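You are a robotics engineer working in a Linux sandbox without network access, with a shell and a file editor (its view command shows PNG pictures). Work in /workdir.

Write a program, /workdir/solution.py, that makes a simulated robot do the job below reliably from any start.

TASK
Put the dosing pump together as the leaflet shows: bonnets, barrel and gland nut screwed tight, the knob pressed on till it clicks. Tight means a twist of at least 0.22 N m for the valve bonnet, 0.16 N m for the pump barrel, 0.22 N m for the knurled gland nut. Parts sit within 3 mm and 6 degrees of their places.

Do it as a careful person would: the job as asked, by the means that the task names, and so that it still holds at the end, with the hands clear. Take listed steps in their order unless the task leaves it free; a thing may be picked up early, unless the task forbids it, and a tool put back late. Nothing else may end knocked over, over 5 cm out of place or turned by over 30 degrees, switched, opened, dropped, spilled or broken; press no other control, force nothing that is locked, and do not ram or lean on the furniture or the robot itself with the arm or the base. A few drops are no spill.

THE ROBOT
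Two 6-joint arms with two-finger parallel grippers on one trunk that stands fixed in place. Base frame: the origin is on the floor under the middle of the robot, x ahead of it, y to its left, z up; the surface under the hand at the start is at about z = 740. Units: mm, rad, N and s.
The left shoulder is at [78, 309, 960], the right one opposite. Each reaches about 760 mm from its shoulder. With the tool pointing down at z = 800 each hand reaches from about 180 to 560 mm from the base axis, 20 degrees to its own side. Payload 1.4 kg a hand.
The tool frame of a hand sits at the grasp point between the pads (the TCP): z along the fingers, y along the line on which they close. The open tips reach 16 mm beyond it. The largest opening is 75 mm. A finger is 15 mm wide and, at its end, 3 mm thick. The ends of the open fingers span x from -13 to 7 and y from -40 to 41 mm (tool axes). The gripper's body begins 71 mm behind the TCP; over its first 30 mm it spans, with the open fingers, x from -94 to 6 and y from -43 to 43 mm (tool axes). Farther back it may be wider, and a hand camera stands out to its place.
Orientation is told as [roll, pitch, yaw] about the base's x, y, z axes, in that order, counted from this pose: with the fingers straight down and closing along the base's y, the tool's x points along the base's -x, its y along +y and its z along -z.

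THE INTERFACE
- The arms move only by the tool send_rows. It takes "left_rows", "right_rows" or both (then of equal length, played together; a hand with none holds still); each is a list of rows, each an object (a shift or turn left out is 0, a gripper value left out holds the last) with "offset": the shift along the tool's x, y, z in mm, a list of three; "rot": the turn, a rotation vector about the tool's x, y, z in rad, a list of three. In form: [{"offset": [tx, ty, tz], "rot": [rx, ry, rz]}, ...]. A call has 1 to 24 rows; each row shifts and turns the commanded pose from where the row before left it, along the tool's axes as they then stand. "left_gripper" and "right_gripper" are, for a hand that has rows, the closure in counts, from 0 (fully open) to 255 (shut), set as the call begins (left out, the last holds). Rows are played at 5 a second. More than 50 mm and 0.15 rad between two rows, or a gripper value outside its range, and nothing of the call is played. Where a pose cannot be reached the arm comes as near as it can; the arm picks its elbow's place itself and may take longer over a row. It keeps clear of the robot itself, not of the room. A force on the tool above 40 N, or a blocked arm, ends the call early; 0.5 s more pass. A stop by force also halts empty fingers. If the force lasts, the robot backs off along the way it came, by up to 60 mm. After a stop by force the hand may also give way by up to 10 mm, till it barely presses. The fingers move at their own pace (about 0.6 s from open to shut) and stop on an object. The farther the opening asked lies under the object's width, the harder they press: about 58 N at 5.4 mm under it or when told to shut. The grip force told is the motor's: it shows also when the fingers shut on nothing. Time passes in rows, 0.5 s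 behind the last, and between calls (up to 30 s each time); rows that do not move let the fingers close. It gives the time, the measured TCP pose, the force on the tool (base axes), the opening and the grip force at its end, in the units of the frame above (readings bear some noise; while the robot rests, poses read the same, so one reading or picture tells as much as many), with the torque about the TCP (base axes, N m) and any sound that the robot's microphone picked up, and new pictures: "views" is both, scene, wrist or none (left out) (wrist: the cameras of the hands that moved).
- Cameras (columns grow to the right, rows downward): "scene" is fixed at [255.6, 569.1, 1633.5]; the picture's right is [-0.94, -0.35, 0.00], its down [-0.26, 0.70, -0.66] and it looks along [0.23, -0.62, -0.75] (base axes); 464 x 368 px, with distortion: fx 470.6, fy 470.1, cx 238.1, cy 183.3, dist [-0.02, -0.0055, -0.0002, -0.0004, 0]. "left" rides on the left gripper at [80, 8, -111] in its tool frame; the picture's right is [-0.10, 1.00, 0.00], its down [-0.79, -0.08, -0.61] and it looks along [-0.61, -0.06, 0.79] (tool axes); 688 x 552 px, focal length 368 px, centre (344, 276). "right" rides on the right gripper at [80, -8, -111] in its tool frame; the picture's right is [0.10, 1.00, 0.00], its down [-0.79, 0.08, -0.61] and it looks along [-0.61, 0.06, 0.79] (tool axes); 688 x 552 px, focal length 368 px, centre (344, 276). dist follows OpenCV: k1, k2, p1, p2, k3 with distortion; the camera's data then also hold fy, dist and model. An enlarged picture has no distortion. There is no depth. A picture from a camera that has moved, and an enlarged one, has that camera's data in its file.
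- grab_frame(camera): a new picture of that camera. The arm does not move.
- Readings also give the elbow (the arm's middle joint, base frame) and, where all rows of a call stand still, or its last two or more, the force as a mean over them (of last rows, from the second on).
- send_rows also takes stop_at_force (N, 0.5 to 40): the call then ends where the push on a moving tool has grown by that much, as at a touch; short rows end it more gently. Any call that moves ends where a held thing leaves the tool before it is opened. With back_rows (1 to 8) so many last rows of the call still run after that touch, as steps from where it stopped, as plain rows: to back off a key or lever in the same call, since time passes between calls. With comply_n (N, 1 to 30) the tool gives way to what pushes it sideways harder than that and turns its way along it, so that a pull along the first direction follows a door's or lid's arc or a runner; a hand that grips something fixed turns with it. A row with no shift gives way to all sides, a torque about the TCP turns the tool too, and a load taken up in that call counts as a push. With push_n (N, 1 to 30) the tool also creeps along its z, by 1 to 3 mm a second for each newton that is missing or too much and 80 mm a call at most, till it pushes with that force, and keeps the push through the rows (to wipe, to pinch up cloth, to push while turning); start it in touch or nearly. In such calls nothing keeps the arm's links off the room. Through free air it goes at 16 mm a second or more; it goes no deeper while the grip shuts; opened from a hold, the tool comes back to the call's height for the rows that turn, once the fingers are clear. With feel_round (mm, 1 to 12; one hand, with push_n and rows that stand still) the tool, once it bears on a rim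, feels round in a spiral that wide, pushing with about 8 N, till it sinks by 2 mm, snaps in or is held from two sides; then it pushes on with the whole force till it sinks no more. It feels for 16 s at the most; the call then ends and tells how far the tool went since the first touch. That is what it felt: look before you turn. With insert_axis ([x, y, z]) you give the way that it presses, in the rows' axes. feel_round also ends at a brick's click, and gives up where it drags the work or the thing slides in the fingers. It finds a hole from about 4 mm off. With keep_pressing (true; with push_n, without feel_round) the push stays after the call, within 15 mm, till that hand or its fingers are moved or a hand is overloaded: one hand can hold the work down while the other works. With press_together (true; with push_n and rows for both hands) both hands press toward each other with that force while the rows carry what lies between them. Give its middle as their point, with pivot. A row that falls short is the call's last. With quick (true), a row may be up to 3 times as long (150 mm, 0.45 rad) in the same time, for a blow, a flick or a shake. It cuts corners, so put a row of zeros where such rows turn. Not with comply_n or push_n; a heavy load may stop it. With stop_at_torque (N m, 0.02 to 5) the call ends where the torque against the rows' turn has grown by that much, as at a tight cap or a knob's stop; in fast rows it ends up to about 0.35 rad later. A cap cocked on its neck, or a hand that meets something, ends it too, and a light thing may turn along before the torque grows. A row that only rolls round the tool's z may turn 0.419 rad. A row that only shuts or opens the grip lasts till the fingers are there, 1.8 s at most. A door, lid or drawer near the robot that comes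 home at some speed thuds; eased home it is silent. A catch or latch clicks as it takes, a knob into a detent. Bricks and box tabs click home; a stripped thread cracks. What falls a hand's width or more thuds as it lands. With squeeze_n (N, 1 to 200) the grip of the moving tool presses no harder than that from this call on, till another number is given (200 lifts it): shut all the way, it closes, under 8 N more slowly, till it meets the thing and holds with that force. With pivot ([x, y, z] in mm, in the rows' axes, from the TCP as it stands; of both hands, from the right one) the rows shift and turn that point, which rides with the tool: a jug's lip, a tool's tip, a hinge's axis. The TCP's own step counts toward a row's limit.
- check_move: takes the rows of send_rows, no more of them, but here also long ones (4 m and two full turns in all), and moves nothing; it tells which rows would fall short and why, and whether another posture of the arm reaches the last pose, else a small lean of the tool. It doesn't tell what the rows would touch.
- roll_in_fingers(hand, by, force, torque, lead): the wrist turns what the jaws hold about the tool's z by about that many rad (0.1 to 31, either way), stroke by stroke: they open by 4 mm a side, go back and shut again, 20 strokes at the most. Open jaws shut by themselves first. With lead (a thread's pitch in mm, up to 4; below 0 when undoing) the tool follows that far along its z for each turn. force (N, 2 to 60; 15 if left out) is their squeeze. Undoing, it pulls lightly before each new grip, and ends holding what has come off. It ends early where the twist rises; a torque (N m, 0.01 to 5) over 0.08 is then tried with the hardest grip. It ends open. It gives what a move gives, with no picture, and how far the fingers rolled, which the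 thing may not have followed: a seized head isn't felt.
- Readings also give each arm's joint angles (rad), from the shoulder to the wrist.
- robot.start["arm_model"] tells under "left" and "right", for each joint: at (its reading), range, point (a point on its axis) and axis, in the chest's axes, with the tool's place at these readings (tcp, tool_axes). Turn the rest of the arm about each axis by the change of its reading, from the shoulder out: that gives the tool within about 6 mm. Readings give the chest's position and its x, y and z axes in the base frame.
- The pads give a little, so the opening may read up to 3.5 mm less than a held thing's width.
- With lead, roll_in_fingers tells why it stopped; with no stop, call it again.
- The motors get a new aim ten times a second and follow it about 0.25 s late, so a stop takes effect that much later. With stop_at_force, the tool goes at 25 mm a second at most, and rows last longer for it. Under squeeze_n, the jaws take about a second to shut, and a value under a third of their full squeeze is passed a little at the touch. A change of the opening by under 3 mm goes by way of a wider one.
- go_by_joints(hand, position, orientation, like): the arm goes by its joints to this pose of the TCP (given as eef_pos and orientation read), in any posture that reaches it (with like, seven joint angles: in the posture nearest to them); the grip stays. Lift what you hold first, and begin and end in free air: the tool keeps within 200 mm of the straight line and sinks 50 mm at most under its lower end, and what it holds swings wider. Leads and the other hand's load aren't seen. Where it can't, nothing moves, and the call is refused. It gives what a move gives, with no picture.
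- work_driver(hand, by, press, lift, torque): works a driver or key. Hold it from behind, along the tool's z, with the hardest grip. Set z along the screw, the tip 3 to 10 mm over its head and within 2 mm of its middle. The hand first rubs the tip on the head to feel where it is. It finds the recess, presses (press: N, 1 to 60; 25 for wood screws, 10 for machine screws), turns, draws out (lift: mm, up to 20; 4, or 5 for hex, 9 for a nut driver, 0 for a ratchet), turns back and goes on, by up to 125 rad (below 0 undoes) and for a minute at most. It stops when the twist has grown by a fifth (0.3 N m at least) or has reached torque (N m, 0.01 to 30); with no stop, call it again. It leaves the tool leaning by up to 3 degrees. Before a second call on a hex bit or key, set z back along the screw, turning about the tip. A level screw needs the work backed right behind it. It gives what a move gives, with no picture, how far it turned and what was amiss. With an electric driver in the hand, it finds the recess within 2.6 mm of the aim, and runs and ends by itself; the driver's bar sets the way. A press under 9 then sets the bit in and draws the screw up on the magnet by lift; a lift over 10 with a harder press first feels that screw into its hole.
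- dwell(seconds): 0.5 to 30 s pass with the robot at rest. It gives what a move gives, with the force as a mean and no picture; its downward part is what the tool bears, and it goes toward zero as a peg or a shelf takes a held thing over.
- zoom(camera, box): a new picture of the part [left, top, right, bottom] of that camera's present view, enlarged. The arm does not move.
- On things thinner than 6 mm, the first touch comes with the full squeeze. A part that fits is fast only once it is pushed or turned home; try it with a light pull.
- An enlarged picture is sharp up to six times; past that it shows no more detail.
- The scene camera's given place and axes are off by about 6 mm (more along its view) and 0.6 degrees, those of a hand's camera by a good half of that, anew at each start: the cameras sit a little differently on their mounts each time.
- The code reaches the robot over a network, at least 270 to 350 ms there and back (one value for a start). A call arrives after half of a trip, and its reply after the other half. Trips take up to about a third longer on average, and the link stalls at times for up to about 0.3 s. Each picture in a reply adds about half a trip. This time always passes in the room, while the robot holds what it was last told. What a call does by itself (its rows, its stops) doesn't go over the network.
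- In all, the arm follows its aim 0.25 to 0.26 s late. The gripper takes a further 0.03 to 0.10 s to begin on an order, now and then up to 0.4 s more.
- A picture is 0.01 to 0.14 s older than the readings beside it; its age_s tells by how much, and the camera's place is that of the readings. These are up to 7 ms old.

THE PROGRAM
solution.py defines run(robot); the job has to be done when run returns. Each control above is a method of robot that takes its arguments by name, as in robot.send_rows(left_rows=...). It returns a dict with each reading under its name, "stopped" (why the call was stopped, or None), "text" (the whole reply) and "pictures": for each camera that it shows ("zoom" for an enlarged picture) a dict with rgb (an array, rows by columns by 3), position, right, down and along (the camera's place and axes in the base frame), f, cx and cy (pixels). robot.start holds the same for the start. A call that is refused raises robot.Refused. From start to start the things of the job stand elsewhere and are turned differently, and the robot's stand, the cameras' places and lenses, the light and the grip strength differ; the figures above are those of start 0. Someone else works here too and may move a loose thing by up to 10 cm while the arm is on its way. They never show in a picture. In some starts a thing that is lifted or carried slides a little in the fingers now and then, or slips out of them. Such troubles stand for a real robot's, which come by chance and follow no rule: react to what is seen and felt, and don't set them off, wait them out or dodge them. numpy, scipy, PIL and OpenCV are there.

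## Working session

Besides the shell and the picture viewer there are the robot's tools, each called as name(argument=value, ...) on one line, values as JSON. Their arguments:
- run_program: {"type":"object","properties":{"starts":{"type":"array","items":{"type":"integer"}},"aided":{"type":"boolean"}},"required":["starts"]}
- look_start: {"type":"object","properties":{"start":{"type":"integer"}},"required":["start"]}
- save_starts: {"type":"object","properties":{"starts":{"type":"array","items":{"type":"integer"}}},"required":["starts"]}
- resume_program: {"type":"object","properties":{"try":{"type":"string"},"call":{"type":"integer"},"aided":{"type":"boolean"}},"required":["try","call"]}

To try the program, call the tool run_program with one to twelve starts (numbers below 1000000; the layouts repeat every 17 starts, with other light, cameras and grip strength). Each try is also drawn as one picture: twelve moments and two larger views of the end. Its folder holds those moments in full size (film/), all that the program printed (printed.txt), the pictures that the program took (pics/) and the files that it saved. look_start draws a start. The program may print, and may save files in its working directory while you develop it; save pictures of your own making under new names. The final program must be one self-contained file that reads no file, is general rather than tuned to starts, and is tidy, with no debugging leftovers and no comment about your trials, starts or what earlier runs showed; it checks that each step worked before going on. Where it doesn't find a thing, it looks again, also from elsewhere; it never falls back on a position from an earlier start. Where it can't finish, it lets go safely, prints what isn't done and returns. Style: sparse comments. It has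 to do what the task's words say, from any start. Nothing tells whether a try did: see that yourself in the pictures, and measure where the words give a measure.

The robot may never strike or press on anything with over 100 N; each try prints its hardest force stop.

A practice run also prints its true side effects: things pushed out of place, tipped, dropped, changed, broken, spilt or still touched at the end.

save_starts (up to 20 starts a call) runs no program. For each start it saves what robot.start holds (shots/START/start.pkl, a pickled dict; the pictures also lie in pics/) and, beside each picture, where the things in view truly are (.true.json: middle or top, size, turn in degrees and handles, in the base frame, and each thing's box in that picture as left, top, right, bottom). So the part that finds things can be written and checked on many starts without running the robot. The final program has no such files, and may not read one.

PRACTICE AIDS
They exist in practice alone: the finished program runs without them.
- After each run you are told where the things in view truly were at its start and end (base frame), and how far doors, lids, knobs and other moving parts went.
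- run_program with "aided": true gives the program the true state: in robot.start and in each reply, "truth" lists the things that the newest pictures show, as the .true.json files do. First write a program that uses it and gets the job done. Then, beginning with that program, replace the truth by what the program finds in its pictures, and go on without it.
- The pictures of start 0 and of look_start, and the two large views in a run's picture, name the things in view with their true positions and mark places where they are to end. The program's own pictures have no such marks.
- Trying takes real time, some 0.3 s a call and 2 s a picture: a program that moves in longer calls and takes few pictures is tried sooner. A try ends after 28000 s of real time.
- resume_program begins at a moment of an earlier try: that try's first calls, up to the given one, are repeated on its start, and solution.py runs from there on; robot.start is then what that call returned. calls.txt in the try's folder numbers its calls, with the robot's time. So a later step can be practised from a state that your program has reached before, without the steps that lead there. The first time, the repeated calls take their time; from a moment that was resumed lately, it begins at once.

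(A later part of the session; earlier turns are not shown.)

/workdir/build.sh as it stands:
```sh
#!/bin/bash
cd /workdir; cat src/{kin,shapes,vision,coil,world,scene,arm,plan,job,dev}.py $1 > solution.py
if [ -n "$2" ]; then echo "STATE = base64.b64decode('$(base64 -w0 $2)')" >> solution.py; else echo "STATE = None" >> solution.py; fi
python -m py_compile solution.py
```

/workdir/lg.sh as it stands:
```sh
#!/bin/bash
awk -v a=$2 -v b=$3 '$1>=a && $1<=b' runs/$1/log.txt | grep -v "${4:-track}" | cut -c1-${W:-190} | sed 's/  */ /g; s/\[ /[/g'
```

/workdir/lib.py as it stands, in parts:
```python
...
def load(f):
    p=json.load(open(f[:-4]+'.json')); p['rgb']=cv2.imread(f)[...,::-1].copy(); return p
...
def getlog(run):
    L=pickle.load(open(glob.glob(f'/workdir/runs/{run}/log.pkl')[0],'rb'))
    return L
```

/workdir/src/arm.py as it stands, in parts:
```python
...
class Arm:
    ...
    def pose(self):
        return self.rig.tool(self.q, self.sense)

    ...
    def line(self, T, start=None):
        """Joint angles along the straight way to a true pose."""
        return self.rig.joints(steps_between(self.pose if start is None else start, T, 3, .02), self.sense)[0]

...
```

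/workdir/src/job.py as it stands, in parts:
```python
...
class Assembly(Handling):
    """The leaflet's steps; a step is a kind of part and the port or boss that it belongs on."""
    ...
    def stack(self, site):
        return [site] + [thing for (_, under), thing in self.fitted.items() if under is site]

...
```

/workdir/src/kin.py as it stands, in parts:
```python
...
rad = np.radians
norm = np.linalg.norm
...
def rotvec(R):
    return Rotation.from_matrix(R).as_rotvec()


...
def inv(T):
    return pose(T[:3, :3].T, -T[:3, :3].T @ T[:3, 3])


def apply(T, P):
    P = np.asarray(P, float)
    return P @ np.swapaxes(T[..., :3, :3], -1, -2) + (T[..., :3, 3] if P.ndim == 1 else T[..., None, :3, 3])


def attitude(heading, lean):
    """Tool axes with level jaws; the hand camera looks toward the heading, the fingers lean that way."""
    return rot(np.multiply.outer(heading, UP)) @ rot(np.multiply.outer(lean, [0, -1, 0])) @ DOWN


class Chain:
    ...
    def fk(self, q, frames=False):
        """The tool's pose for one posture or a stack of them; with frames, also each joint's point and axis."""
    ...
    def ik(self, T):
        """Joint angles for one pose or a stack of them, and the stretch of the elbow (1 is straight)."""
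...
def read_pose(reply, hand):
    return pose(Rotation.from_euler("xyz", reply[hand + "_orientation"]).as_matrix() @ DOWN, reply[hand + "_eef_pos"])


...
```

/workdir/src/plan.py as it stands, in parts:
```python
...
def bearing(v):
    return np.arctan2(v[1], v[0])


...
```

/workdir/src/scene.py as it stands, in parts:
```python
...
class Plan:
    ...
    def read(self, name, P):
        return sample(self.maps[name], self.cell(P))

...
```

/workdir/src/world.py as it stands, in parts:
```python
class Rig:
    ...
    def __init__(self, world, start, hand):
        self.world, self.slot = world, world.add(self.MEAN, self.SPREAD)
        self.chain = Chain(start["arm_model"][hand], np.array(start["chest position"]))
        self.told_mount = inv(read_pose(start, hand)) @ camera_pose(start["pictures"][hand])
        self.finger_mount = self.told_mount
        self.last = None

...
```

```bash
cd /workdir && ./lg.sh 021_start18 318 445 | grep -v CHECK
```

```text
318 stray? bush 0.78 1.24 [648.81 -226.51 745.37] [0.01 0. 1. ]
320 sits? piston False [0. 0. 0.] False [([482.0, 53.0, 853.0], 82.0, 5)]
321 sits? piston True [-5.6 4.05 0.02] 4.49 [([482.0, 53.0, 853.0], 82.0, 5)]
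321 fetch bush 0.70 inf 8
321 take bush [647.5 -226.74 747.43] 0.39 right [35. 7.11 0. ]
324 down [0.97 1.2 0.81]
325 shut 35.60 57.70
328 load bush 0.76 [0.1 -0.08 2.87] [-0.24 -0.16 0.17]
328 hover [-7.65 2.48 -5.07] [39.11 35.57]
330 gate [0.31 0.05 0.73] [0.1 -0. 0.15 -0.09 0.28 0.12]
332 reading [-0.97 3.47 7.68]
333 load bush 0.75 [-1.11 0.06 2.21] [-0.15 -0.12 0.11]
333 seen [-0.81 4.22 8.26] [-0.6, -0.4, 2.2] [([486.0, 56.0, 871.0], -98.0, 1)]
333 TROUBLE the bush doesn't go in
339 load bush 0.77 [-1. 0.08 1.78] [0.06 0.09 -0.05]
339 sits? piston True [-8.59 -1.39 -0.02] 3.95 [([481.0, 50.0, 853.0], 82.0, 5)]
340 load bush 0.77 [-0.91 0.08 1.68] [-0.01 0.05 0.01]
340 sits? piston True [-8.14 -1.16 -0.02] 1.72 [([481.0, 50.0, 853.0], 82.0, 5)]
342 load bush 0.75 [-0.86 0.11 1.58] [0. -0.02 -0. ]
342 hover [-3.93 -1.43 -5.87] [39.09 35.7 ]
344 gate [-1.09 2.31 1.23] [-0.27 0. 0.22 -0.08 0.31 0.07]
346 gate [-0.95 0.93 0.05] [0.02 0.02 -0.03 -0.01 0.45 -0.06]
348 reading [-0.28 3.3 7.16]
349 load bush 0.74 [-0.9 0.09 1.74] [-0.07 -0.11 0.05]
349 seen [-0.91 4.42 8.06] [-0.4, -0.3, 2.8] [([485.0, 56.0, 871.0], -98.0, 1)]
349 TROUBLE the bush doesn't go in
356 load bush 0.77 [-0.79 0.07 1.4 ] [0.05 0.19 -0.04]
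356 hover [-9.43 0.91 -1. ] [51.55 35.73]
357 gate [0.75 -0.62 -1.64] [0.07 -0.27 -0.23 0.65 -0.12 0.06]
358 reading [2.04 2.79 2.47]
361 set down bush True [0.97 2.25 0.4 ] [([318.0, 24.0, 748.0], -85.0, 0)]
362 sits? piston True [-8.43 -1.95 -0.02] 1.74 [([481.0, 49.0, 853.0], 82.0, 5)]
363 sits? piston True [-8.26 -1.8 -0.03] 1.43 [([481.0, 49.0, 853.0], 82.0, 5)]
363 fetch bush 0.60 inf 30
363 take bush [313.04 20.03 747.88] 0.60 left [30. -47.88 0. ]
368 down [0.77 -1.42 2. ]
369 down [-0.15 0.5 -0.97]
370 shut 36.30 58.20
373 load bush 0.68 [0.52 -0.17 0.76] [-0.25 0.29 0.15]
373 hover [-0.46 3.14 -0.47] [-31.34 30.17]
374 gate [0.62 -0.7 -1.01] [-0.04 -0.25 0.15 0.09 -0.05 -0.06]
376 reading [-0.04 -4.08 6.33]
377 pushed [-0.17 -4.02 6.03] [-0.9, 0.1, 6.9]
379 load bush 0.65 [-0.3 0.02 0.54] [-0.07 -0.13 0.04]
379 seen [0.07 -4.33 7.22] [-0.6, 0.1, 4.0] [([486.0, 45.0, 870.0], -69.0, 1)]
379 TROUBLE the bush doesn't go in
385 load bush 0.67 [-0.26 -0.15 0.46] [-0.07 0.29 0.05]
385 sits? piston True [-7.01 1.7 -0.03] 2.98 [([482.0, 50.0, 853.0], 81.0, 5)]
386 load bush 0.66 [-0.33 -0.08 0.56] [-0.01 0.12 0.01]
386 sits? piston True [-7.58 1.63 -0.01] 1.16 [([482.0, 50.0, 853.0], 81.0, 5)]
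388 load bush 0.69 [-0.15 -0. 0.31] [-0.1 -0.08 0.06]
388 hover [-1.23 2.77 -2.05] [-31.32 30.45]
389 gate [-0.52 1.38 -0.44] [0.29 -0.15 0.26 -0.53 0.49 0.05]
391 gate [1.62 -1.48 0.42] [-0.03 -0.2 0.3 0.2 0.01 -0.14]
393 gate [2.01 -0.38 1.49] [0.03 -0.34 0.83 -0.43 -0.1 0.07]
395 gate [-0.15 0.06 -2.4 ] [0. -0.15 -0.28 0.35 -0.05 -0.05]
397 reading [-0.53 -1.29 4.5 ]
398 pushed [-1.61 0.17 -0.46] [-1.1, 1.4, 5.0]
400 load bush 0.61 [-0.25 0.15 0.15] [0.35 -0.6 -0.21]
400 seen [-1.14 0.31 0.48] [-0.8, 0.7, 3.9] [([484.0, 49.0, 864.0], -68.0, 1)]
403 sits? bush True [-1.02 0.2 0.12] 0.30 [([484.0, 50.0, 863.0], -67.0, 0)]
404 sits? piston True [-2.12 0.39 -0.02] 1.61 [([484.0, 50.0, 854.0], 82.0, 2)]
404 fetch nut 0.87 inf 16
404 take nut [518.05 -256. 752.49] 0.50 right [35. 5.49 0. ]
408 down [-0.49 0.16 0.01]
409 shut 49.50 57.70
412 load nut 0.75 [1.06 0.04 0.47] [-0.4 0.09 0.28]
412 hover [-8.26 5.31 -4.37] [39.06 35.33]
414 gate [-0.6 0.89 -0.08] [0.05 0.03 -0.1 0.12 0.37 -0.3 ]
416 reading [3.5 1.6 12.84]
416 seen [3.5 1.6 12.84] [-0.2, -1.5, 2.3] [([489.0, 52.0, 883.0], 30.0, 1)]
416 TROUBLE the nut doesn't go in
421 load nut 0.76 [0.32 0.07 -0.24] [-1.78 -0.31 1.32]
421 sits? bush True [-0.34 -0.03 0.65] 0.50 [([485.0, 51.0, 863.0], -68.0, 0)]
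422 load nut 0.67 [0.15 -0.04 -0.27] [-0.09 -0.03 0.07]
422 sits? piston True [0.07 1.77 0.04] 1.28 [([485.0, 51.0, 854.0], 81.0, 2)]
424 load nut 0.76 [0.23 0.02 -0.37] [-0.02 -0.11 0.02]
424 hover [-4.64 0.83 -3.72] [39.06 37.58]
426 gate [0.18 1.51 0.41] [-0.02 -0.01 0. 0.26 0.24 -0.1 ]
428 gate [0.2 0.4 0.65] [0.06 -0.04 0.19 -0.1 0.28 0.14]
430 reading [1.28 1.93 7.27]
431 load nut 0.71 [0.86 0.05 -0.92] [-3.67 -0.72 3.09]
431 seen [1.19 1.84 5.61] [0.2, 0.2, -1.0] [([486.0, 52.0, 878.0], 30.0, 4)]
431 TROUBLE the nut doesn't go in
437 load nut 0.77 [0.42 -0.03 -0.85] [0.02 -0.17 -0.02]
437 sits? bush True [-0.57 0.07 0.48] 0.64 [([485.0, 50.0, 863.0], -69.0, 0)]
438 load nut 0.71 [0.44 -0.04 -0.79] [-0.01 -0.08 0.01]
438 sits? piston True [-1.01 1.32 0.01] 1.29 [([484.0, 51.0, 854.0], 81.0, 2)]
440 load nut 0.75 [0.26 -0.06 -0.51] [0.05 0.01 -0.05]
440 hover [-8.88 6.75 4.66] [39.04 42.09]
442 gate [0.83 0.12 0.45] [0.15 -0.17 0.4 -0.26 0.34 0.12]
444 reading [0.09 -0.53 0.16]
444 seen [0.09 -0.53 0.16] [-1.5, -2.0, 4.6] [([485.0, 50.0, 871.0], 29.0, 0)]
```

```bash
cd /workdir && ./lg.sh 021_start20 70 112 | cut -c1-260; grep -l check_move ex*.py; cat lib.py
```

```text
70 shut 17.40 55.00
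73 load poppet 0.76 [-0.34 -0.16 0.16] [0.06 0.24 -0.01]
73 hover [-1.33 1.41 -2.09] [-33.7 14.56]
74 gate [-0.24 0.19 1.66] [-0.11 0.19 0.12 -0.32 -0.26 -0.09]
75 reading [0.26 -0.02 1.06]
75 seen [0.26 -0.02 1.06] [-1.3, -0.6, 4.5] [([395.0, 80.0, 807.0], -129.0, 0)]
78 sits? poppet True [0.73 -0.05 -0.54] 0.34 [([395.0, 80.0, 806.0], -129.0, 0)]
78 CHECKPOINT
78 fetch spring 3.57 4.38 67
78 take spring [307.83 71.28 748.29] 1.93 right [-41.28 21.05 -90.28]
81 STOP t: 362.8 None
81 TROUBLE the right arm was stopped: out of reach
81 CHECKPOINT
82 fetch spring 3.27 4.01 67
82 take spring [307.83 71.28 748.29] 1.63 right [-41.28 21.05 -90.28]
84 STOP t: 376.8 None
84 TROUBLE the right arm was stopped: out of reach
84 CHECKPOINT
85 fetch spring 4.27 4.53 67
85 take spring [307.83 71.28 748.29] 2.63 right [-41.28 21.05 -90.28]
87 STOP t: 391.4 None
87 TROUBLE the right arm was stopped: out of reach
87 CHECKPOINT
88 fetch spring 4.34 4.53 67
88 take spring [307.83 71.28 748.29] 2.25 left [-41.28 21.05 -90.28]
92 STOP t: 417.2 None
92 TROUBLE the left arm was stopped: out of reach
92 CHECKPOINT
93 fetch spring 4.04 4.38 67
93 take spring [307.83 71.28 748.29] 1.95 left [-41.28 21.05 -90.28]
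95 STOP t: 430.5 None
95 TROUBLE the left arm was stopped: out of reach
95 CHECKPOINT
96 fetch spring 5.04 4.51 67
96 take spring [307.83 71.28 748.29] 2.95 left [-41.28 21.05 -90.28]
98 STOP t: 444.4 None
98 TROUBLE the left arm was stopped: out of reach
98 CHECKPOINT
99 fetch spring 5.74 4.51 67
99 take spring [307.83 71.28 748.29] 2.07 left [50.28 -158.95 90.28]
101 STOP t: 457.8 None
101 TROUBLE the left arm was stopped: out of reach
101 CHECKPOINT
102 fetch spring 5.74 4.51 67
102 take spring [307.83 71.28 748.29] 2.07 left [50.28 -158.95 90.28]
104 STOP t: 471.1 None
104 TROUBLE the left arm was stopped: out of reach
104 CHECKPOINT
105 fetch spring 6.57 5.51 67
105 take spring [307.83 71.28 748.29] 4.93 right [-41.28 21.05 -90.28]
109 STOP t: 494.2 None
109 TROUBLE the right arm was stopped: out of reach
109 CHECKPOINT
110 fetch spring 6.27 6.66 67
110 take spring [307.83 71.28 748.29] 4.63 right [-41.28 21.05 -90.28]
112 STOP t: 506.7 None
112 TROUBLE the right arm was stopped: out of reach
112 CHECKPOINT
112 GIVE UP the right arm was stopped: out of reach
ex2.py
ex4.py
import sys,json,glob,pickle,time,os
def log(*a): pass
for _m in os.environ.get('MODS','kin shapes vision').split(): exec(compile(open(f'/workdir/src/{_m}.py').read(),f'src/{_m}.py','exec'))
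np.set_printoptions(precision=2,suppress=True,linewidth=200)
def load(f):
    p=json.load(open(f[:-4]+'.json')); p['rgb']=cv2.imread(f)[...,::-1].copy(); return p
def campose(p):
    u,_,vt=np.linalg.svd(np.array([p['right'],p['down'],p['along']],float).T);return pose(u@vt,p['position'])
def rdg(r,h): return pose(Rotation.from_euler("xyz", r[h + "_orientation"]).as_matrix() @ DOWN, r[h + "_eef_pos"])
def sheet(ims,f,cols=4):
    ims=list(ims)+[ims[0]*0]*(-len(ims)%cols)
    cv2.imwrite(f,np.vstack([np.hstack(ims[i:i+cols]) for i in range(0,len(ims),cols)])[...,::-1])
def dots(im,uv,col=(0,255,0),r=12):
    for p in uv: cv2.circle(im,tuple(np.round(np.clip(p,-1e4,1e4)*16).astype(int)),r,col,-1,cv2.LINE_AA,4)
RUNS=sorted(glob.glob('/workdir/runs/00[78]_start*'),key=lambda s:int(s.split('start')[1]))
def unjpg(p):
    if 'rgb' not in p: p['rgb']=cv2.imdecode(p['jpg'],1)[...,::-1].copy()
    return p
def getlog(run):
    L=pickle.load(open(glob.glob(f'/workdir/runs/{run}/log.pkl')[0],'rb'))
    return L
```

View /workdir/start0/pics/000_scene.png

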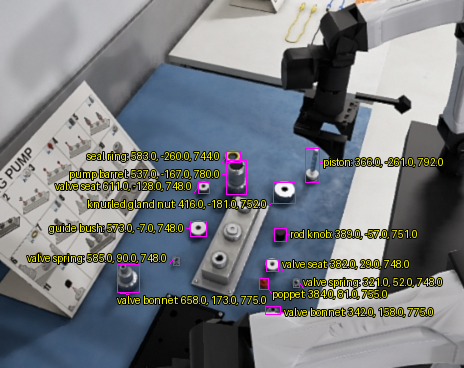

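```bash
cd /workdir && export OMP_NUM_THREADS=1 && python - <<'E'
from lib import *
L=getlog('021_start20')
for i in (81,92,101,109):
    n,kw,e=L[i]
    print(i,n,len(kw.get('left_rows',kw.get('right_rows',[]))))
    print(e['text'][:1100]); print()
E
grep -n check_move -B3 -A6 ex4.py | head -60; cat t12.py
```

```text
81 send_rows 24
t: 362.8
left_eef_pos: [194.7, 576.6, 989.7]
left_orientation: [0.028, -0.12, 1.032]
left_ft_force: [0.6, 0.7, -1.0]
left_wrist_torque: [-0.01, -0.01, -0.03]
left_gripper_width: 28.0
left_finger_force: 0.0
left_joint angles: [-1.098, 0.19, 0.0, 1.564, 1.264, 1.592, -0.065]
left_elbow: [90.4, 361.1, 1221.4]
right_eef_pos: [313.8, 59.2, 806.5]
right_orientation: [-0.026, -0.71, 0.387]
right_ft_force: [0.5, 0.5, 0.7]
right_wrist_torque: [-0.03, 0.02, 0.01]
right_gripper_width: 27.6
right_finger_force: 0.0
right_joint angles: [1.072, 0.52, 0.0, 2.007, 0.044, 2.018, 0.56]
right_elbow: [131.9, -164.7, 1186.6]
right hand out of reach, approached as far as the arm can: row 22 (row 22: the arm would meet the robot's body; short by 8.0 mm and 0.017 rad)
right joints allow a turn about the tool's z of: [0.0, -2.618]
chest position: [-0.0, 0.1, 959.9]
chest axes: [[1.0, 0.0, 0.0], [0.0, 1.0, 0.0], [0.0, 0.0, 1.0]]

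92 send_rows 22
t: 417.2
left_eef_pos: [313.8, 92.8, 807.9]
left_orientation: [0.094, -0.883, 0.405]
left_ft_force: [0.0, 0.1, 1.3]
left_wrist_torque: [0.02, 0.04, 0.01]
left_gripper_width: 28.0
left_finger_force: 0.1
left_joint angles: [0.998, 0.428, 0.0, 2.176, 0.485, 2.456, 1.422]
left_elbow: [130.6, 190.6, 1199.2]
left hand out of reach, approached as far as the arm can: row 19 (row 19: the arm would meet the robot's body; short by 12.0 mm and 0.035 rad)
right_eef_pos: [201.7, -562.8, 987.1]
right_orientation: [0.009, -0.075, -1.173]
right_ft_force: [-0.4, 0.8, -1.5]
right_wrist_torque: [-0.05, 0.01, -0.04]
right_gripper_width: 39.5
right_finger_force: 0.1
right_joint angles: [-1.089, 0.199, 0.0, 1.567, 1.299, 1.567, 0.082]
right_elbow: [92.4, -362.1, 1219.6]
left joints allow a turn about the tool's z of: [0.0, -0.524]
chest position: [-0.0, 0.1, 959.9]
chest axes: [[1.0, 0.0, 0.0], [0.0, 1.0, 0.0], [0.0, 0.0, 1.0]]

101 send_rows 6
t: 457.8
left_eef_pos: [314.6, 92.7, 808.0]
left_orientation: [0.084, -0.889, 0.417]
left_ft_force: [0.1, 0.1, -0.3]
left_wrist_torque: [0.0, -0.03, 0.0]
left_gripper_width: 28.4
left_finger_force: 0.2
left_joint angles: [0.998, 0.426, 0.0, 2.178, 0.48, 2.461, 1.428]
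left_elbow: [130.3, 194.3, 1198.7]
left hand out of reach, approached as far as the arm can: row 1 (row 1: the arm would meet the robot's body; short by 14.0 mm and 0.07 rad)
right_eef_pos: [201.8, -564.5, 990.8]
right_orientation: [0.011, -0.089, -1.175]
right_ft_force: [0.4, -0.3, -0.4]
right_wrist_torque: [0.01, -0.01, 0.04]
right_gripper_width: 39.5
right_finger_force: 0.1
right_joint angles: [-1.093, 0.194, 0.0, 1.559, 1.3, 1.567, 0.08]
right_elbow: [93.2, -364.3, 1217.4]
left joints allow a turn about the tool's z of: [0.0, -0.524]
chest position: [-0.0, 0.1, 959.9]
chest axes: [[1.0, 0.0, 0.0], [0.0, 1.0, 0.0], [0.0, 0.0, 1.0]]

109 send_rows 24
t: 494.2
left_eef_pos: [196.8, 577.2, 990.7]
left_orientation: [0.016, -0.117, 1.046]
left_ft_force: [0.2, 0.9, 0.1]
left_wrist_torque: [0.04, 0.01, 0.01]
left_gripper_width: 40.5
left_finger_force: 0.1
left_joint angles: [-1.1, 0.202, 0.0, 1.546, 1.276, 1.58, -0.054]
left_elbow: [95.1, 364.8, 1219.3]
right_eef_pos: [314.4, 59.9, 804.3]
right_orientation: [-0.026, -0.711, 0.391]
right_ft_force: [0.0, -0.4, 1.2]
right_wrist_torque: [-0.01, -0.03, 0.05]
right_gripper_width: 27.7
right_finger_force: 0.1
right_joint angles: [1.072, 0.527, 0.0, 2.007, 0.031, 2.016, 0.555]
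right_elbow: [131.3, -169.5, 1185.2]
right hand out of reach, approached as far as the arm can: row 22 (row 22: the arm would meet the robot's body; short by 6.0 mm and 0.017 rad)
right joints allow a turn about the tool's z of: [0.0, -2.618]
chest position: [-0.0, 0.1, 959.9]
chest axes: [[1.0, 0.0, 0.0], [0.0, 1.0, 0.0], [0.0, 0.0, 1.0]]

15-                if s > .985 or s < .45 or T[2, 3] < 885 or cam[2] < 900 or T[0, 3] > 560 or (q < arm.chain.range[:, 0] + .1).any() or (q > arm.chain.range[:, 1] - .1).any(): continue
16-                rows = rows_between(arm.cmd, T, 45, .14)
17-                if len(rows) > 19: continue
18:                if "short" in robot.check_move(**{arm.h + "_rows": rows})["text"]: continue
19-                arm.cmd = T
20-                arm.rows(rows + [{}] * 5)
21-                arm.rows([{}] * 2, views="wrist")
22-                n += 1
23-            arm.go(home)
24-    finally:
import sys; sys.argv=['','[]']
exec(open('t11.py').read())
a=c.arms[0]; ch=a.chain; print(ch.length, ch.shoulder, ch.wrist, ch.base, np.degrees(ch.range), np.degrees(a.rig.errors[:6]), a.rig.errors[18:21])
for kind in ('bush','poppet','nut','piston','seat'):
    sh=SHAPES[kind]; out=[]
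    for lean in range(35,70,5):
        ld=held(sh,rad(lean),GRIP[kind][0]); R=np.arange(600,800,2.)
        T=np.array([carrying(ld,np.r_[ch.base+[r,0],TABLE+sh.height/2],0.) for r in R])
        ok=np.isfinite(strain(a,T)[1]); ok2=np.isfinite(strain(a,shifted(T,50*UP))[1])
        out.append((lean,int(R[ok].max(initial=0)),int(R[ok2].max(initial=0)),round(float(clearances(T[0],hand_points(50),[])[0]),1)))
    print(kind,out)
```

```bash
cd /workdir && cat > ex14.py <<'E'
def run(robot):
    rng = np.random.default_rng(1); out = []
    c = Assembly(robot)
    for arm in c.arms:
        T0 = read_pose(robot.start, arm.hand); n = 0
        while n < 450:
            p = np.array([rng.uniform(130, 480), rng.uniform(-250, 450) * arm.side, rng.uniform(745, 1000)])
            T = pose(attitude(bearing(p[:2] - arm.chain.base) + rad(rng.uniform(-115, 115)), rad(rng.uniform(-30, 60))), p)
            q, s = arm.chain.ik(T)
            if s > .98 or (q < arm.chain.range[:, 0] + .03).any() or (q > arm.chain.range[:, 1] - .03).any(): continue
            _, pts, _ = arm.chain.fk(q, True)
            P = np.vstack([pts[3:], apply(T, [[90, 0, -120], [-90, 0, -80], [0, 0, 0]])])
            d = min(norm(P[:, :2], axis=1).min(), norm(P[:, :2] - arm.chain.base, axis=1).min() + 60)
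            if not 130 < d < 270: continue
            rows, A = [], T0
            for B in arm.chain.fk(np.linspace(arm.q, q, 7)[1:]):
                S = inv(A) @ B; A = B
                rows.append({"offset": S[:3, 3].tolist(), "rot": rotvec(S[:3, :3]).tolist()})
            try:
                text = robot.check_move(**{arm.hand + "_rows": rows})["text"]
            except robot.Refused as e:
                text = "REFUSED " + str(e)
            out.append((arm.hand, q, T, text)); n += 1
    pickle.dump((out, {k: v for k, v in robot.start.items() if k != "pictures"}), open("probe.pkl", "wb"))
    print(len(out))
E
./build.sh ex14.py
```

```text
(no output)
```

run_program(starts=[20], aided=true)

```text
start 20: the program ran to its end; ended at 329 s after 900 calls; force stops 0; side effects: none; picture: runs/022_start20/film.png
truly, at the start (base frame, mm): valve seat middle [467.0, 116.0, 748.0], turned 145.0 degrees; poppet middle [447.0, -117.0, 755.0], turned 103.0 degrees; valve spring middle [293.0, 105.0, 748.0], turned -136.0 degrees; valve seat middle [514.0, 222.0, 748.0], turned 41.0 degrees; poppet middle [325.0, 29.0, 755.0], turned -141.0 degrees; valve spring middle [309.0, 75.0, 747.0], turned 114.0 degrees; seal ring middle [532.0, 157.0, 744.0], turned -14.0 degrees; piston middle [712.0, -46.0, 792.0], turned -100.0 degrees; guide bush middle [681.0, 31.0, 748.0], turned -51.0 degrees; valve bonnet middle [367.0, -148.0, 775.0], turned 60.0 degrees; valve bonnet middle [587.0, 34.0, 775.0], turned 108.0 degrees; pump barrel middle [567.0, -202.0, 780.0], turned -94.0 degrees; knurled gland nut middle [667.0, -291.0, 752.0], turned -151.0 degrees; rod knob middle [310.0, -28.0, 751.0], turned 19.0 degrees; leaflet middle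 [701.0, 251.0, 873.0], turned -49.0 degrees
truly, at the end (base frame, mm): valve seat middle [467.0, 116.0, 748.0], turned 145.0 degrees; poppet middle [447.0, -117.0, 755.0], turned 103.0 degrees; valve spring middle [293.0, 105.0, 748.0], turned -136.0 degrees; valve seat middle [514.0, 222.0, 748.0], turned 41.0 degrees; poppet middle [325.0, 29.0, 755.0], turned -141.0 degrees; valve spring middle [309.0, 75.0, 747.0], turned 114.0 degrees; seal ring middle [532.0, 157.0, 744.0], turned -14.0 degrees; piston middle [712.0, -46.0, 792.0], turned -100.0 degrees; guide bush middle [681.0, 31.0, 748.0], turned -51.0 degrees; valve bonnet middle [367.0, -148.0, 775.0], turned 60.0 degrees; valve bonnet middle [587.0, 34.0, 775.0], turned 108.0 degrees; pump barrel middle [567.0, -202.0, 780.0], turned -94.0 degrees; knurled gland nut middle [667.0, -291.0, 752.0], turned -151.0 degrees; rod knob middle [310.0, -28.0, 751.0], turned 19.0 degrees; leaflet middle [701.0, 251.0, 873.0], turned -49.0 degrees
900
```

```bash
cd /workdir && export OMP_NUM_THREADS=1 && cat > an14.py <<'E'
from lib import *
import re
out,start=pickle.load(open('runs/022_start20/probe.pkl','rb'))
from collections import Counter
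C=Counter(re.sub(r'[-\d.]+','#',t.split('\n',1)[-1] if t.startswith('t:') else t)[:200] for *_,t in out)
for k,v in C.most_common(8): print(v,repr(k))
print([t for *_,t in out if 'body' in t][:3])
E
python an14.py
```

```text
552 'every row is in reach'
33 "right hand would fall short: row # (row #: the arm would meet the robot's body; short by # mm and # rad; no clear posture reaches the last pose from here; it does with the tool turned by [#, #, #] rad"
32 "left hand would fall short: row #, # (row #: the arm would meet the robot's body; short by # mm and # rad; no clear posture reaches the last pose from here)"
24 'right hand would fall short: row #, #, # (row #: the arm would meet the other arm; short by # mm and # rad; no clear posture reaches the last pose from here; it does with the tool turned by [#, #, #] '
22 "right hand would fall short: row #, # (row #: the arm would meet the robot's body; short by # mm and # rad; no clear posture reaches the last pose from here)"
22 'left hand would fall short: row #, #, #, # (row #: the arm would meet the other arm; short by # mm and # rad; no clear posture reaches the last pose from here)'
21 "left hand would fall short: row # (row #: the arm would meet the robot's body; short by # mm and # rad; no clear posture reaches the last pose from here; it does with the tool turned by [#, #, #] rad "
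21 'left hand would fall short: row #, #, # (row #: the arm would meet the other arm; short by # mm and # rad; no clear posture reaches the last pose from here; it does with the tool turned by [#, #, #] r'
["right hand would fall short: row 6 (row 6: the arm would meet the robot's body; short by 5.0 mm and 0.035 rad; no clear posture reaches the last pose from here; it does with the tool turned by [-0.227, 0.122, 0.0] rad about the base axes)", "right hand would fall short: row 6 (row 6: the arm would meet the robot's body; short by 31.0 mm and 0.471 rad; no clear posture reaches the last pose from here; it does with the tool turned by [-0.175, 0.489, -0.052] rad about the base axes)", "right hand would fall short: row 6 (row 6: the arm would meet the robot's body; short by 38.0 mm and 0.332 rad; no clear posture reaches the last pose from here)"]
```

```bash
cd /workdir && export OMP_NUM_THREADS=1 && cat > an14.py <<'E'
from lib import *
import re
from scipy.optimize import minimize
out,start=pickle.load(open('runs/022_start20/probe.pkl','rb'))
ch={h:Chain(start['arm_model'][h],np.array(start['chest position'])) for h in ('left','right')}
D=[(h,q,T,'body' in t,t) for h,q,T,t in out if 'other arm' not in t and ('body' in t or 'every' in t)]
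y=np.array([d[3] for d in D]); print(len(D),y.sum())
P=[]
for h,q,T,_,_ in D:
    _,pts,_=ch[h].fk(q,True)
    w=apply(T,ch[h].wrist)
    P.append(np.vstack([pts[2],(pts[2]+pts[3])/2,pts[3],w,apply(T,[[0,0,-120],[90,0,-120],[-90,0,-80],[0,0,0]])]))
P=np.array(P); names='elbow mid J4 wrist z-120 cam back tcp'.split()
print(ch['left'].wrist, ch['left'].length)
import matplotlib; matplotlib.use('Agg'); import matplotlib.pyplot as plt
f,ax=plt.subplots(2,4,figsize=(16,8))
for k,i in enumerate((2,3,5,7)):
    for j,(a,b) in enumerate(((0,1),(0,2))):
        ax[j,k].scatter(P[~y,i,a],P[~y,i,b],s=6,c='g'); ax[j,k].scatter(P[y,i,a],P[y,i,b],s=6,c='r'); ax[j,k].set_title(names[i]); ax[j,k].grid()
plt.tight_layout(); plt.savefig('v/a.png',dpi=80)
E
python an14.py
```

```text
704 152
[ -44.06   -0.09 -166.22] [263.98 252.29  74.05]Traceback (most recent call last):
  File "/workdir/an14.py", line 15, in <module>
    import matplotlib; matplotlib.use('Agg'); import matplotlib.pyplot as plt
    ^^^^^^^^^^^^^^^^^
ModuleNotFoundError: No module named 'matplotlib'
```

```bash
cd /workdir && export OMP_NUM_THREADS=1 && python - <<'E'
s=open('an14.py').read().split('import matplotlib')[0]
exec(s)
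im=np.full((900,1600,3),255,np.uint8)
for k,i in enumerate((2,3,5,7)):
    for j in (0,1):
        for p,yy in zip(P[:,i],y):
            u=int(k*400+p[0]*.8+40); v=int(225+p[1]*.45) if j==0 else int(880-(p[2]-700)*.8)
            cv2.circle(im,(u,v),2,(0,0,255) if yy else (0,160,0),-1)
        cv2.putText(im,names[i],(k*400+10,20),0,.6,0)
        for x in (0,100,200,300): cv2.line(im,(int(k*400+x*.8+40),0),(int(k*400+x*.8+40),900),(200,200,200))
cv2.imwrite('v/a.png',im)
E
```

```text
704 152
[ -44.06   -0.09 -166.22] [263.98 252.29  74.05]
```

View /workdir/v/a.png

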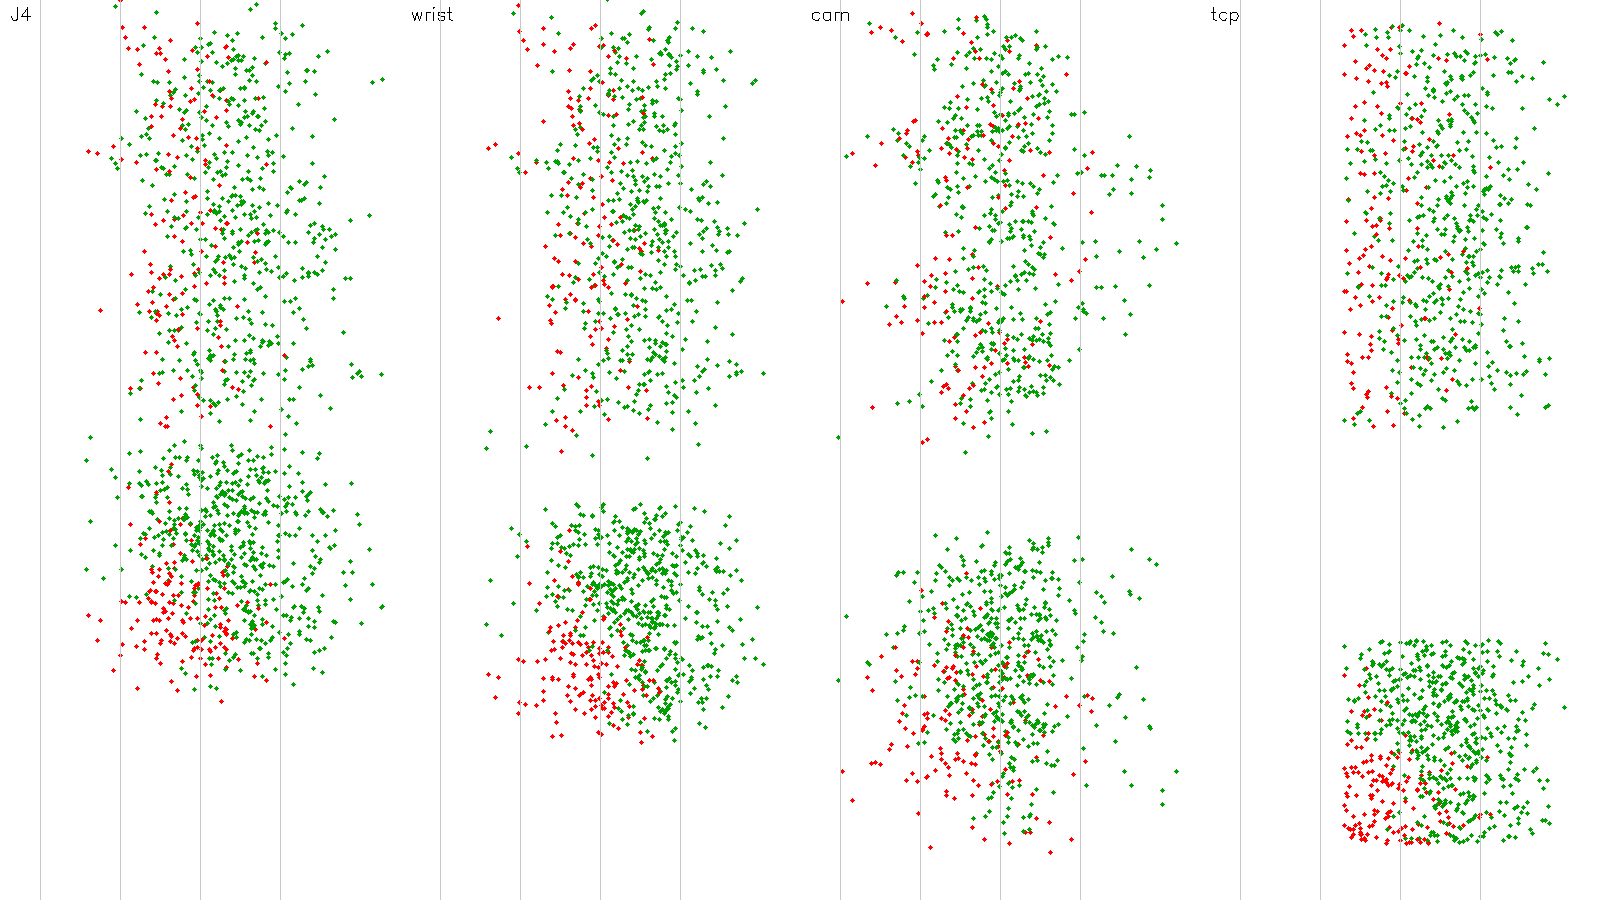

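```bash
cd /workdir && export OMP_NUM_THREADS=1 && cat > an15.py <<'E'
s=open('an14.py').read().split('import matplotlib')[0]
exec(s)
from scipy.optimize import differential_evolution
TT=np.array([d[2] for d in D])
loc=np.array([[0,0,10],[-44,0,-80],[-44,0,-166],[85,0,-122],[-80,0,-80],[-44,0,-120]])
Q=np.concatenate([apply(TT,loc),P[:,2:3]],1)
def margin(p,Q=Q):
    x0,z0,y0=p[:3]; r=p[3:]
    d=np.stack([Q[...,0]-x0,np.abs(Q[...,1])-y0,Q[...,2]-z0],-1)
    return (norm(np.maximum(d,0),axis=-1)+np.minimum(d.max(-1),0)-r).min(1)
def loss(p):
    m=margin(p); return np.log1p(np.exp(np.clip(np.where(y,m,-m)/4,-30,8))).sum()
r=differential_evolution(loss,[(50,250),(750,1000),(200,700)]+[(0,110)]*7,seed=0,maxiter=250,popsize=12,polish=False)
m=margin(r.x); print(r.x,r.fun,((m<0)!=y).sum())
for i in np.flatnonzero((m<0)!=y): print(D[i][0],y[i],round(m[i]),D[i][2][:3,3],np.degrees(D[i][1]).round(),D[i][4][20:50],D[i][4][75:110])
E
python an15.py
```

```text
704 152
[ -44.06   -0.09 -166.22] [263.98 252.29  74.05]
[176.53 865.01 529.31  11.79  56.89  41.04   1.18  22.34  39.22  50.31] 132.92141501074337 38
right True 78 [ 158.54 -348.66  964.63] [-23. -37. 132.  84.  78. -83.] l short: row 6 (row 6: the arm ody; short by 5.0 mm and 0.035 rad;
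right False -4 [ 156.32 -424.01  882.7 ] [-55. -27. 146.  53.  74. -65.] h 
right False -5 [ 185.49 -416.42  784.36] [-42.  24. 132.  41.  90.  -1.] h 
right False -3 [ 175.   -117.5   883.37] [ 58.  13. 116.  62.  90.   1.] h 
right True 22 [ 206.61 -169.63  880.13] [ 43. -25. 147.  36.  95.  13.] l short: row 6 (row 6: the arm ody; short by 9.0 mm and 0.035 rad;
right True 14 [ 176.77 -314.2   899.5 ] [ 20. -38. 149.  70. 123.  92.] l short: row 6 (row 6: the arm ody; short by 32.0 mm and 0.192 rad
right False -2 [ 234.65 -127.6   855.29] [ 64.  20. 119.  56. 107. -49.] h 
right True 4 [ 225.95 -227.92  820.94] [ 37. -29. 167.  15. 113.  38.] l short: row 6 (row 6: the arm ody; short by 23.0 mm and 0.07 rad;
right True 24 [ 156.01 -273.28  910.31] [-18. -27. 144.  71.  82.  46.] l short: row 6 (row 6: the arm ody; short by 25.0 mm and 0.14 rad;
right True 15 [ 226.64 -269.96  831.19] [ 21. -36. 166.  23. 110.  33.] l short: row 6 (row 6: the arm ody; short by 17.0 mm and 0.052 rad
right False -8 [ 184.39 -428.56  763.69] [-25.  29. 135.  34. 104. -36.] h 
right True 42 [ 160.83 -319.87  927.56] [  2. -40. 142.  79. 113.  92.] l short: row 6 (row 6: the arm ody; short by 30.0 mm and 0.209 rad
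right False -2 [ 169.7  -435.23  883.25] [-85.   2. 137.  59.  66.  51.] h 
right True 69 [ 130.13 -333.89  955.81] [-61. -39. 137.  85.  86.  50.] l short: row 5, 6 (row 5: the  s body; short by 4.0 mm and 0.035 r
right True 10 [ 199.36 -438.94  859.04] [-34. -20. 149.  37. 115.  60.] l short: row 6 (row 6: the arm ody; short by 10.0 mm and 0.052 rad
right True 20 [ 161.54 -354.94  906.09] [ -46.  -33.  144.   75.   64. -106.] l short: row 6 (row 6: the arm ody; short by 20.0 mm and 0.14 rad;
right True 38 [ 184.18 -308.01  921.56] [ 29. -31. 142.  79. 127. 107.] l short: row 6 (row 6: the arm ody; short by 16.0 mm and 0.105 rad
right False -8 [ 297.45 -246.86  747.84] [  6.  19. 171. -50.  75. -17.] h 
right False -3 [ 294.12 -374.41  826.85] [-34.  -5. 152.  14.  53. -60.] h 
right True 1 [ 176.31 -248.21  888.  ] [ -2. -31. 149.  63.  86.  76.] l short: row 6 (row 6: the arm ody; short by 9.0 mm and 0.052 rad;
right True 28 [ 168.39 -342.46  913.14] [ 11. -32. 144.  79. 126. 110.] l short: row 6 (row 6: the arm ody; short by 30.0 mm and 0.192 rad
right False -10 [ 159.26 -183.11  876.41] [ 44. -16. 142.  51.  92.  26.] h 
right False -4 [ 137.67 -136.    882.62] [ 66. -22. 144.  45.  99.  34.] h 
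right False -11 [ 169.7  -212.97  875.46] [ 21.  -8. 140.  57.  84.  34.] h 
left False -1 [243.18 332.76 791.65] [ -40.   13.  149.   37.   44. -115.] h 
left True 5 [199.04 111.91 818.91] [ 33.   5. 144.  31.  76.  88.]  short: row 6 (row 6: the arm  dy; short by 9.0 mm and 0.052 rad; 
left True 58 [149.97 242.24 943.6 ] [ 11. -44. 140.  79.  62. -80.]  short: row 6 (row 6: the arm  dy; short by 11.0 mm and 0.14 rad; 
left False 0 [168.36  26.56 883.12] [ 49.   5. 128.  41.  42. -83.] h 
left True 19 [232.1  206.76 820.43] [ 31. -20. 161.  14.  97.  15.]  short: row 6 (row 6: the arm  dy; short by 5.0 mm and 0.017 rad; 
left False -3 [147.64 137.91 883.57] [ 52.  10. 122.  64.  84.  20.] h 
left False -1 [283.81 108.1  750.77] [ 59.  33. 128.  22. 108. -80.] h 
left True 24 [139.99 306.99 910.44] [-50. -46. 149.  79.  84.  68.]  short: row 5, 6 (row 5: the a  body; short by 23.0 mm and 0.244 r
left False -6 [243.02 208.48 849.16] [ 54.   4. 140.  44. 110. -66.] h 
left True 3 [ 215.47 -162.78  862.31] [ 76.  25. 116. -11. 108.  15.]  short: row 6 (row 6: the arm  dy; short by 11.0 mm and 0.035 rad;
left False 0 [191.7  230.42 779.72] [  1.  24. 141.  36.  75.  34.] h 
left True 19 [153.11 294.24 905.37] [-19. -34. 146.  70.  89.  47.]  short: row 6 (row 6: the arm  dy; short by 30.0 mm and 0.192 rad;
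left True 8 [196.53 385.88 852.9 ] [ -8. -14. 149.  47.  99. -73.]  short: row 6 (row 6: the arm  dy; short by 12.0 mm and 0.052 rad;
left True 1 [188.87 381.32 859.02] [-53. -18. 149.  50.  86.  73.]  short: row 6 (row 6: the arm  dy; short by 20.0 mm and 0.175 rad;
```

```bash
cd /workdir && export OMP_NUM_THREADS=1 && cat > an15.py <<'E'
s=open('an14.py').read().split('import matplotlib')[0]
exec(s)
from scipy.optimize import differential_evolution
TT=np.array([d[2] for d in D])
loc=np.array([[0,0,10],[-44,0,-80],[-44,0,-166],[85,0,-122],[0,0,-50]])
Q=np.concatenate([apply(TT,loc),P[:,2:3]],1)
base=np.array([ch[d[0]].base for d in D])
print(ch['left'].point, ch['left'].base)
def margins(p,Q=Q):
    x0,z0,y0,rc,zc=p[:5]; r=p[5:]
    d=np.stack([Q[...,0]-x0,np.abs(Q[...,1])-y0,Q[...,2]-z0],-1)
    a=(norm(np.maximum(d,0),axis=-1)+np.minimum(d.max(-1),0)-r)
    d=np.stack([norm(Q[...,:2]-base[:,None],axis=-1)-rc,Q[...,2]-zc],-1)
    b=(norm(np.maximum(d,0),axis=-1)+np.minimum(d.max(-1),0)-r)
    return np.c_[a,b]
def loss(p):
    m=margins(p).min(1); return np.log1p(np.exp(np.clip(np.where(y,m,-m)/3,-30,8))).sum()
r=differential_evolution(loss,[(50,250),(750,1000),(200,700),(20,200),(850,1200)]+[(0,110)]*6,seed=1,maxiter=400,popsize=14,polish=False,tol=.003)
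M=margins(r.x); m=M.min(1); print(r.x,r.fun,((m<0)!=y).sum(), np.bincount(M.argmin(1)[y]))
for i in np.flatnonzero((m<0)!=y): print(D[i][0],y[i],round(m[i]),M[i].argmin(),D[i][2][:3,3],np.degrees(D[i][1]).round(),D[i][4][75:110])
E
python an15.py
```

```text
704 152
[ -44.06   -0.09 -166.22] [263.98 252.29  74.05]
[[  60.   300.1  919. ]
 [  77.9  291.3  959.9]
 [ 107.6  276.7 1221.8]
 [ 334.1  165.6 1219.6]
 [ 370.1  147.9 1145.9]
 [ 335.1  165.6 1110.3]] [ 60.  300.1]
[ 182.31  865.33  442.98   77.56 1028.08    2.78   50.06   20.79    0.     22.72    9.08] 40.70067401654575 14 [31 47  0 26 31  0  0 15  0  2]
right False -8 4 [ 185.49 -416.42  784.36] [-42.  24. 132.  41.  90.  -1.] 
right True 2 9 [ 206.61 -169.63  880.13] [ 43. -25. 147.  36.  95.  13.] ody; short by 9.0 mm and 0.035 rad;
right True 0 1 [ 236.86 -189.7   833.79] [ 52.  13. 132.  46. 104. -50.] ody; short by 4.0 mm and 0.052 rad;
right False -4 0 [ 184.39 -428.56  763.69] [-25.  29. 135.  34. 104. -36.] 
right True 14 0 [ 199.36 -438.94  859.04] [-34. -20. 149.  37. 115.  60.] ody; short by 10.0 mm and 0.052 rad
right False -13 3 [ 297.45 -246.86  747.84] [  6.  19. 171. -50.  75. -17.] 
right False -2 0 [ 159.26 -183.11  876.41] [ 44. -16. 142.  51.  92.  26.] 
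right False -2 0 [ 169.7  -212.97  875.46] [ 21.  -8. 140.  57.  84.  34.] 
left False 0 9 [213.14 172.37 879.96] [ 34. -36. 155.  29.  78. -19.] 
left True 1 4 [199.04 111.91 818.91] [ 33.   5. 144.  31.  76.  88.] dy; short by 9.0 mm and 0.052 rad; 
left False -3 1 [243.02 208.48 849.16] [ 54.   4. 140.  44. 110. -66.] 
left True 4 3 [ 215.47 -162.78  862.31] [ 76.  25. 116. -11. 108.  15.] dy; short by 11.0 mm and 0.035 rad;
left True 11 0 [196.53 385.88 852.9 ] [ -8. -14. 149.  47.  99. -73.] dy; short by 12.0 mm and 0.052 rad;
left True 4 0 [188.87 381.32 859.02] [-53. -18. 149.  50.  86.  73.] dy; short by 20.0 mm and 0.175 rad;
```

```bash
cd /workdir && cat t11.py; ls shots/6 shots/6/pics; python - <<'E'
import json
for s in range(17):
    import glob
    f=glob.glob(f'/workdir/shots/{s}/pics/*scene.true.json')[0]
    T=json.load(open(f)); T=T if isinstance(T,list) else T.get('things',T)
    if s==6: print(T[0])
    print(s,[(t['name'][-6:],[round(v) for v in (t.get('centre') or t.get('middle'))]) for t in T if (t.get('centre') or t.get('middle') or [999])[0]<300])
E
```

```text
import os; os.environ['MODS']='kin shapes vision coil world scene arm plan job dev'
from lib import *
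import lib
def log(*a): print(*a)
lib.log=log
class R: start={'pictures':{}}; Refused=Exception
lib.Logged(R)
lib.__dict__['__name__']='lib'
def cell(run):
    f=sorted(glob.glob(f'runs/{run}/state_*.pkl'),key=lambda s:int(s.split('_')[-1][:-4]))[0]
    c=lib.restore(open(f,'rb').read())
    c.__dict__.update(fitted={},done=set(),used=[],sweeps=1,missing=[],unsure=False); c.scene.mat=None
    for a in c.arms: a.clicked=False
    return c
def chainplan(c,kind,p,tilt,head):
    sc=c.scene; old=sc.loose(kind)[0]; sc.forget(old); sh=SHAPES[kind]; site=c.sites(kind)[0]
    axis=UP if tilt==0 else np.array([np.sin(tilt)*np.cos(head),np.sin(tilt)*np.sin(head),np.cos(tilt)]); mid=np.r_[p,TABLE+sh.rest(tilt)]
    c.fitted={}; out=[]; t0=time.time()
    for k in PLACES:
        if k==kind: break
        for s in c.sites(k): c.expect(k,s)
    for _ in range(4):
        th=Thing(World(),sh,mid,axis,None,1); H=list(c.holds(th,c.round_about(th))); cost,hold=c.direct(H,kind,site,th)
        way=c.relay(th,H,site) if cost>3 else (np.inf,)
        if np.isfinite(cost) and cost<way[0]+2: out.append('direct %.1f slant %d'%(cost,np.degrees(slant(hold.load)))); break
        if np.isinf(way[0]): out.append('FAIL %d'%len(H)); break
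        _,hold,mid,tilt,turns=way; out.append('relay %.1f slant %d tilt %d'%(way[0],np.degrees(slant(hold.load)),np.degrees(tilt)))
        axis=UP if abs(tilt)<.6 else rot((bearing(mid[:2]-hold.arm.chain.base)+turns[0])*UP)@[np.sin(tilt),0,np.cos(tilt)]
        if axis is UP: mid=np.r_[mid[:2],TABLE+sh.height/2]
    for t in c.fitted.values(): sc.forget(t)
    sc.things.append(old)
    return out,round(time.time()-t0,1)
if __name__!='x':
    c=cell('020_start12'); print([(t.kind,t.middle[:2].round().tolist()) for t in c.scene.things])
    for kind,p,tilt,head in eval(sys.argv[1]):
        print(kind,p,tilt,head,*chainplan(c,kind,p,rad(tilt),rad(head)),flush=True)
shots/6:
pics
start.pkl

shots/6/pics:
000_left.json
000_left.png
000_left.true.json
000_right.json
000_right.png
000_right.true.json
000_scene.json
000_scene.png
000_scene.true.json
0 []
1 []
2 []
3 [('spring', [293, 105, 748])]
4 []
5 []
{'name': 'valve seat', 'centre': [457.0, 105.0, 748.0], 'size': [28.0, 28.0, 17.0], 'yaw': -117.0, 'tilt': 0, 'foot_top_z': [740.0, 757.0], 'box': [236, 185, 248, 197]}
6 [('spring', [192, 320, 748])]
7 []
8 [('barrel', [296, -277, 780])]
9 []
10 []
11 [('poppet', [258, 100, 755]), ('poppet', [247, 215, 755])]
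12 [('l ring', [293, -154, 744])]
13 []
14 [('spring', [245, 342, 748]), ('bonnet', [281, 747, 775])]
15 []
16 []
```

look_start(start=6)

```text
t: 0.0
left_eef_pos: [356.2, 238.2, 979.3]
left_orientation: [0.005, -0.005, -0.005]
left_ft_force: [0.6, 0.4, 1.1]
left_wrist_torque: [-0.03, 0.01, 0.03]
left_gripper_width: 74.8
left_finger_force: 0.1
left_joint angles: [0.183, 0.278, 0.0, 1.508, 1.351, 1.576, 0.178]
left_elbow: [150.0, 282.8, 1213.6]
right_eef_pos: [278.5, -437.5, 975.7]
right_orientation: [-0.007, 0.014, -0.007]
right_ft_force: [0.4, -0.8, 0.7]
right_wrist_torque: [0.0, 0.01, 0.01]
right_gripper_width: 74.8
right_finger_force: 0.1
right_joint angles: [-0.476, 0.101, 0.0, 1.738, 1.311, 1.583, -0.469]
right_elbow: [100.2, -321.3, 1222.8]
chest position: [-0.1, 0.0, 960.1]
chest axes: [[1.0, 0.0002, 0.0], [-0.0002, 1.0, 0.0], [0.0, 0.0, 1.0]]
pictures: runs/023_start6/pics/000_scene.png, runs/023_start6/pics/000_right.png, runs/023_start6/pics/000_left.png
```

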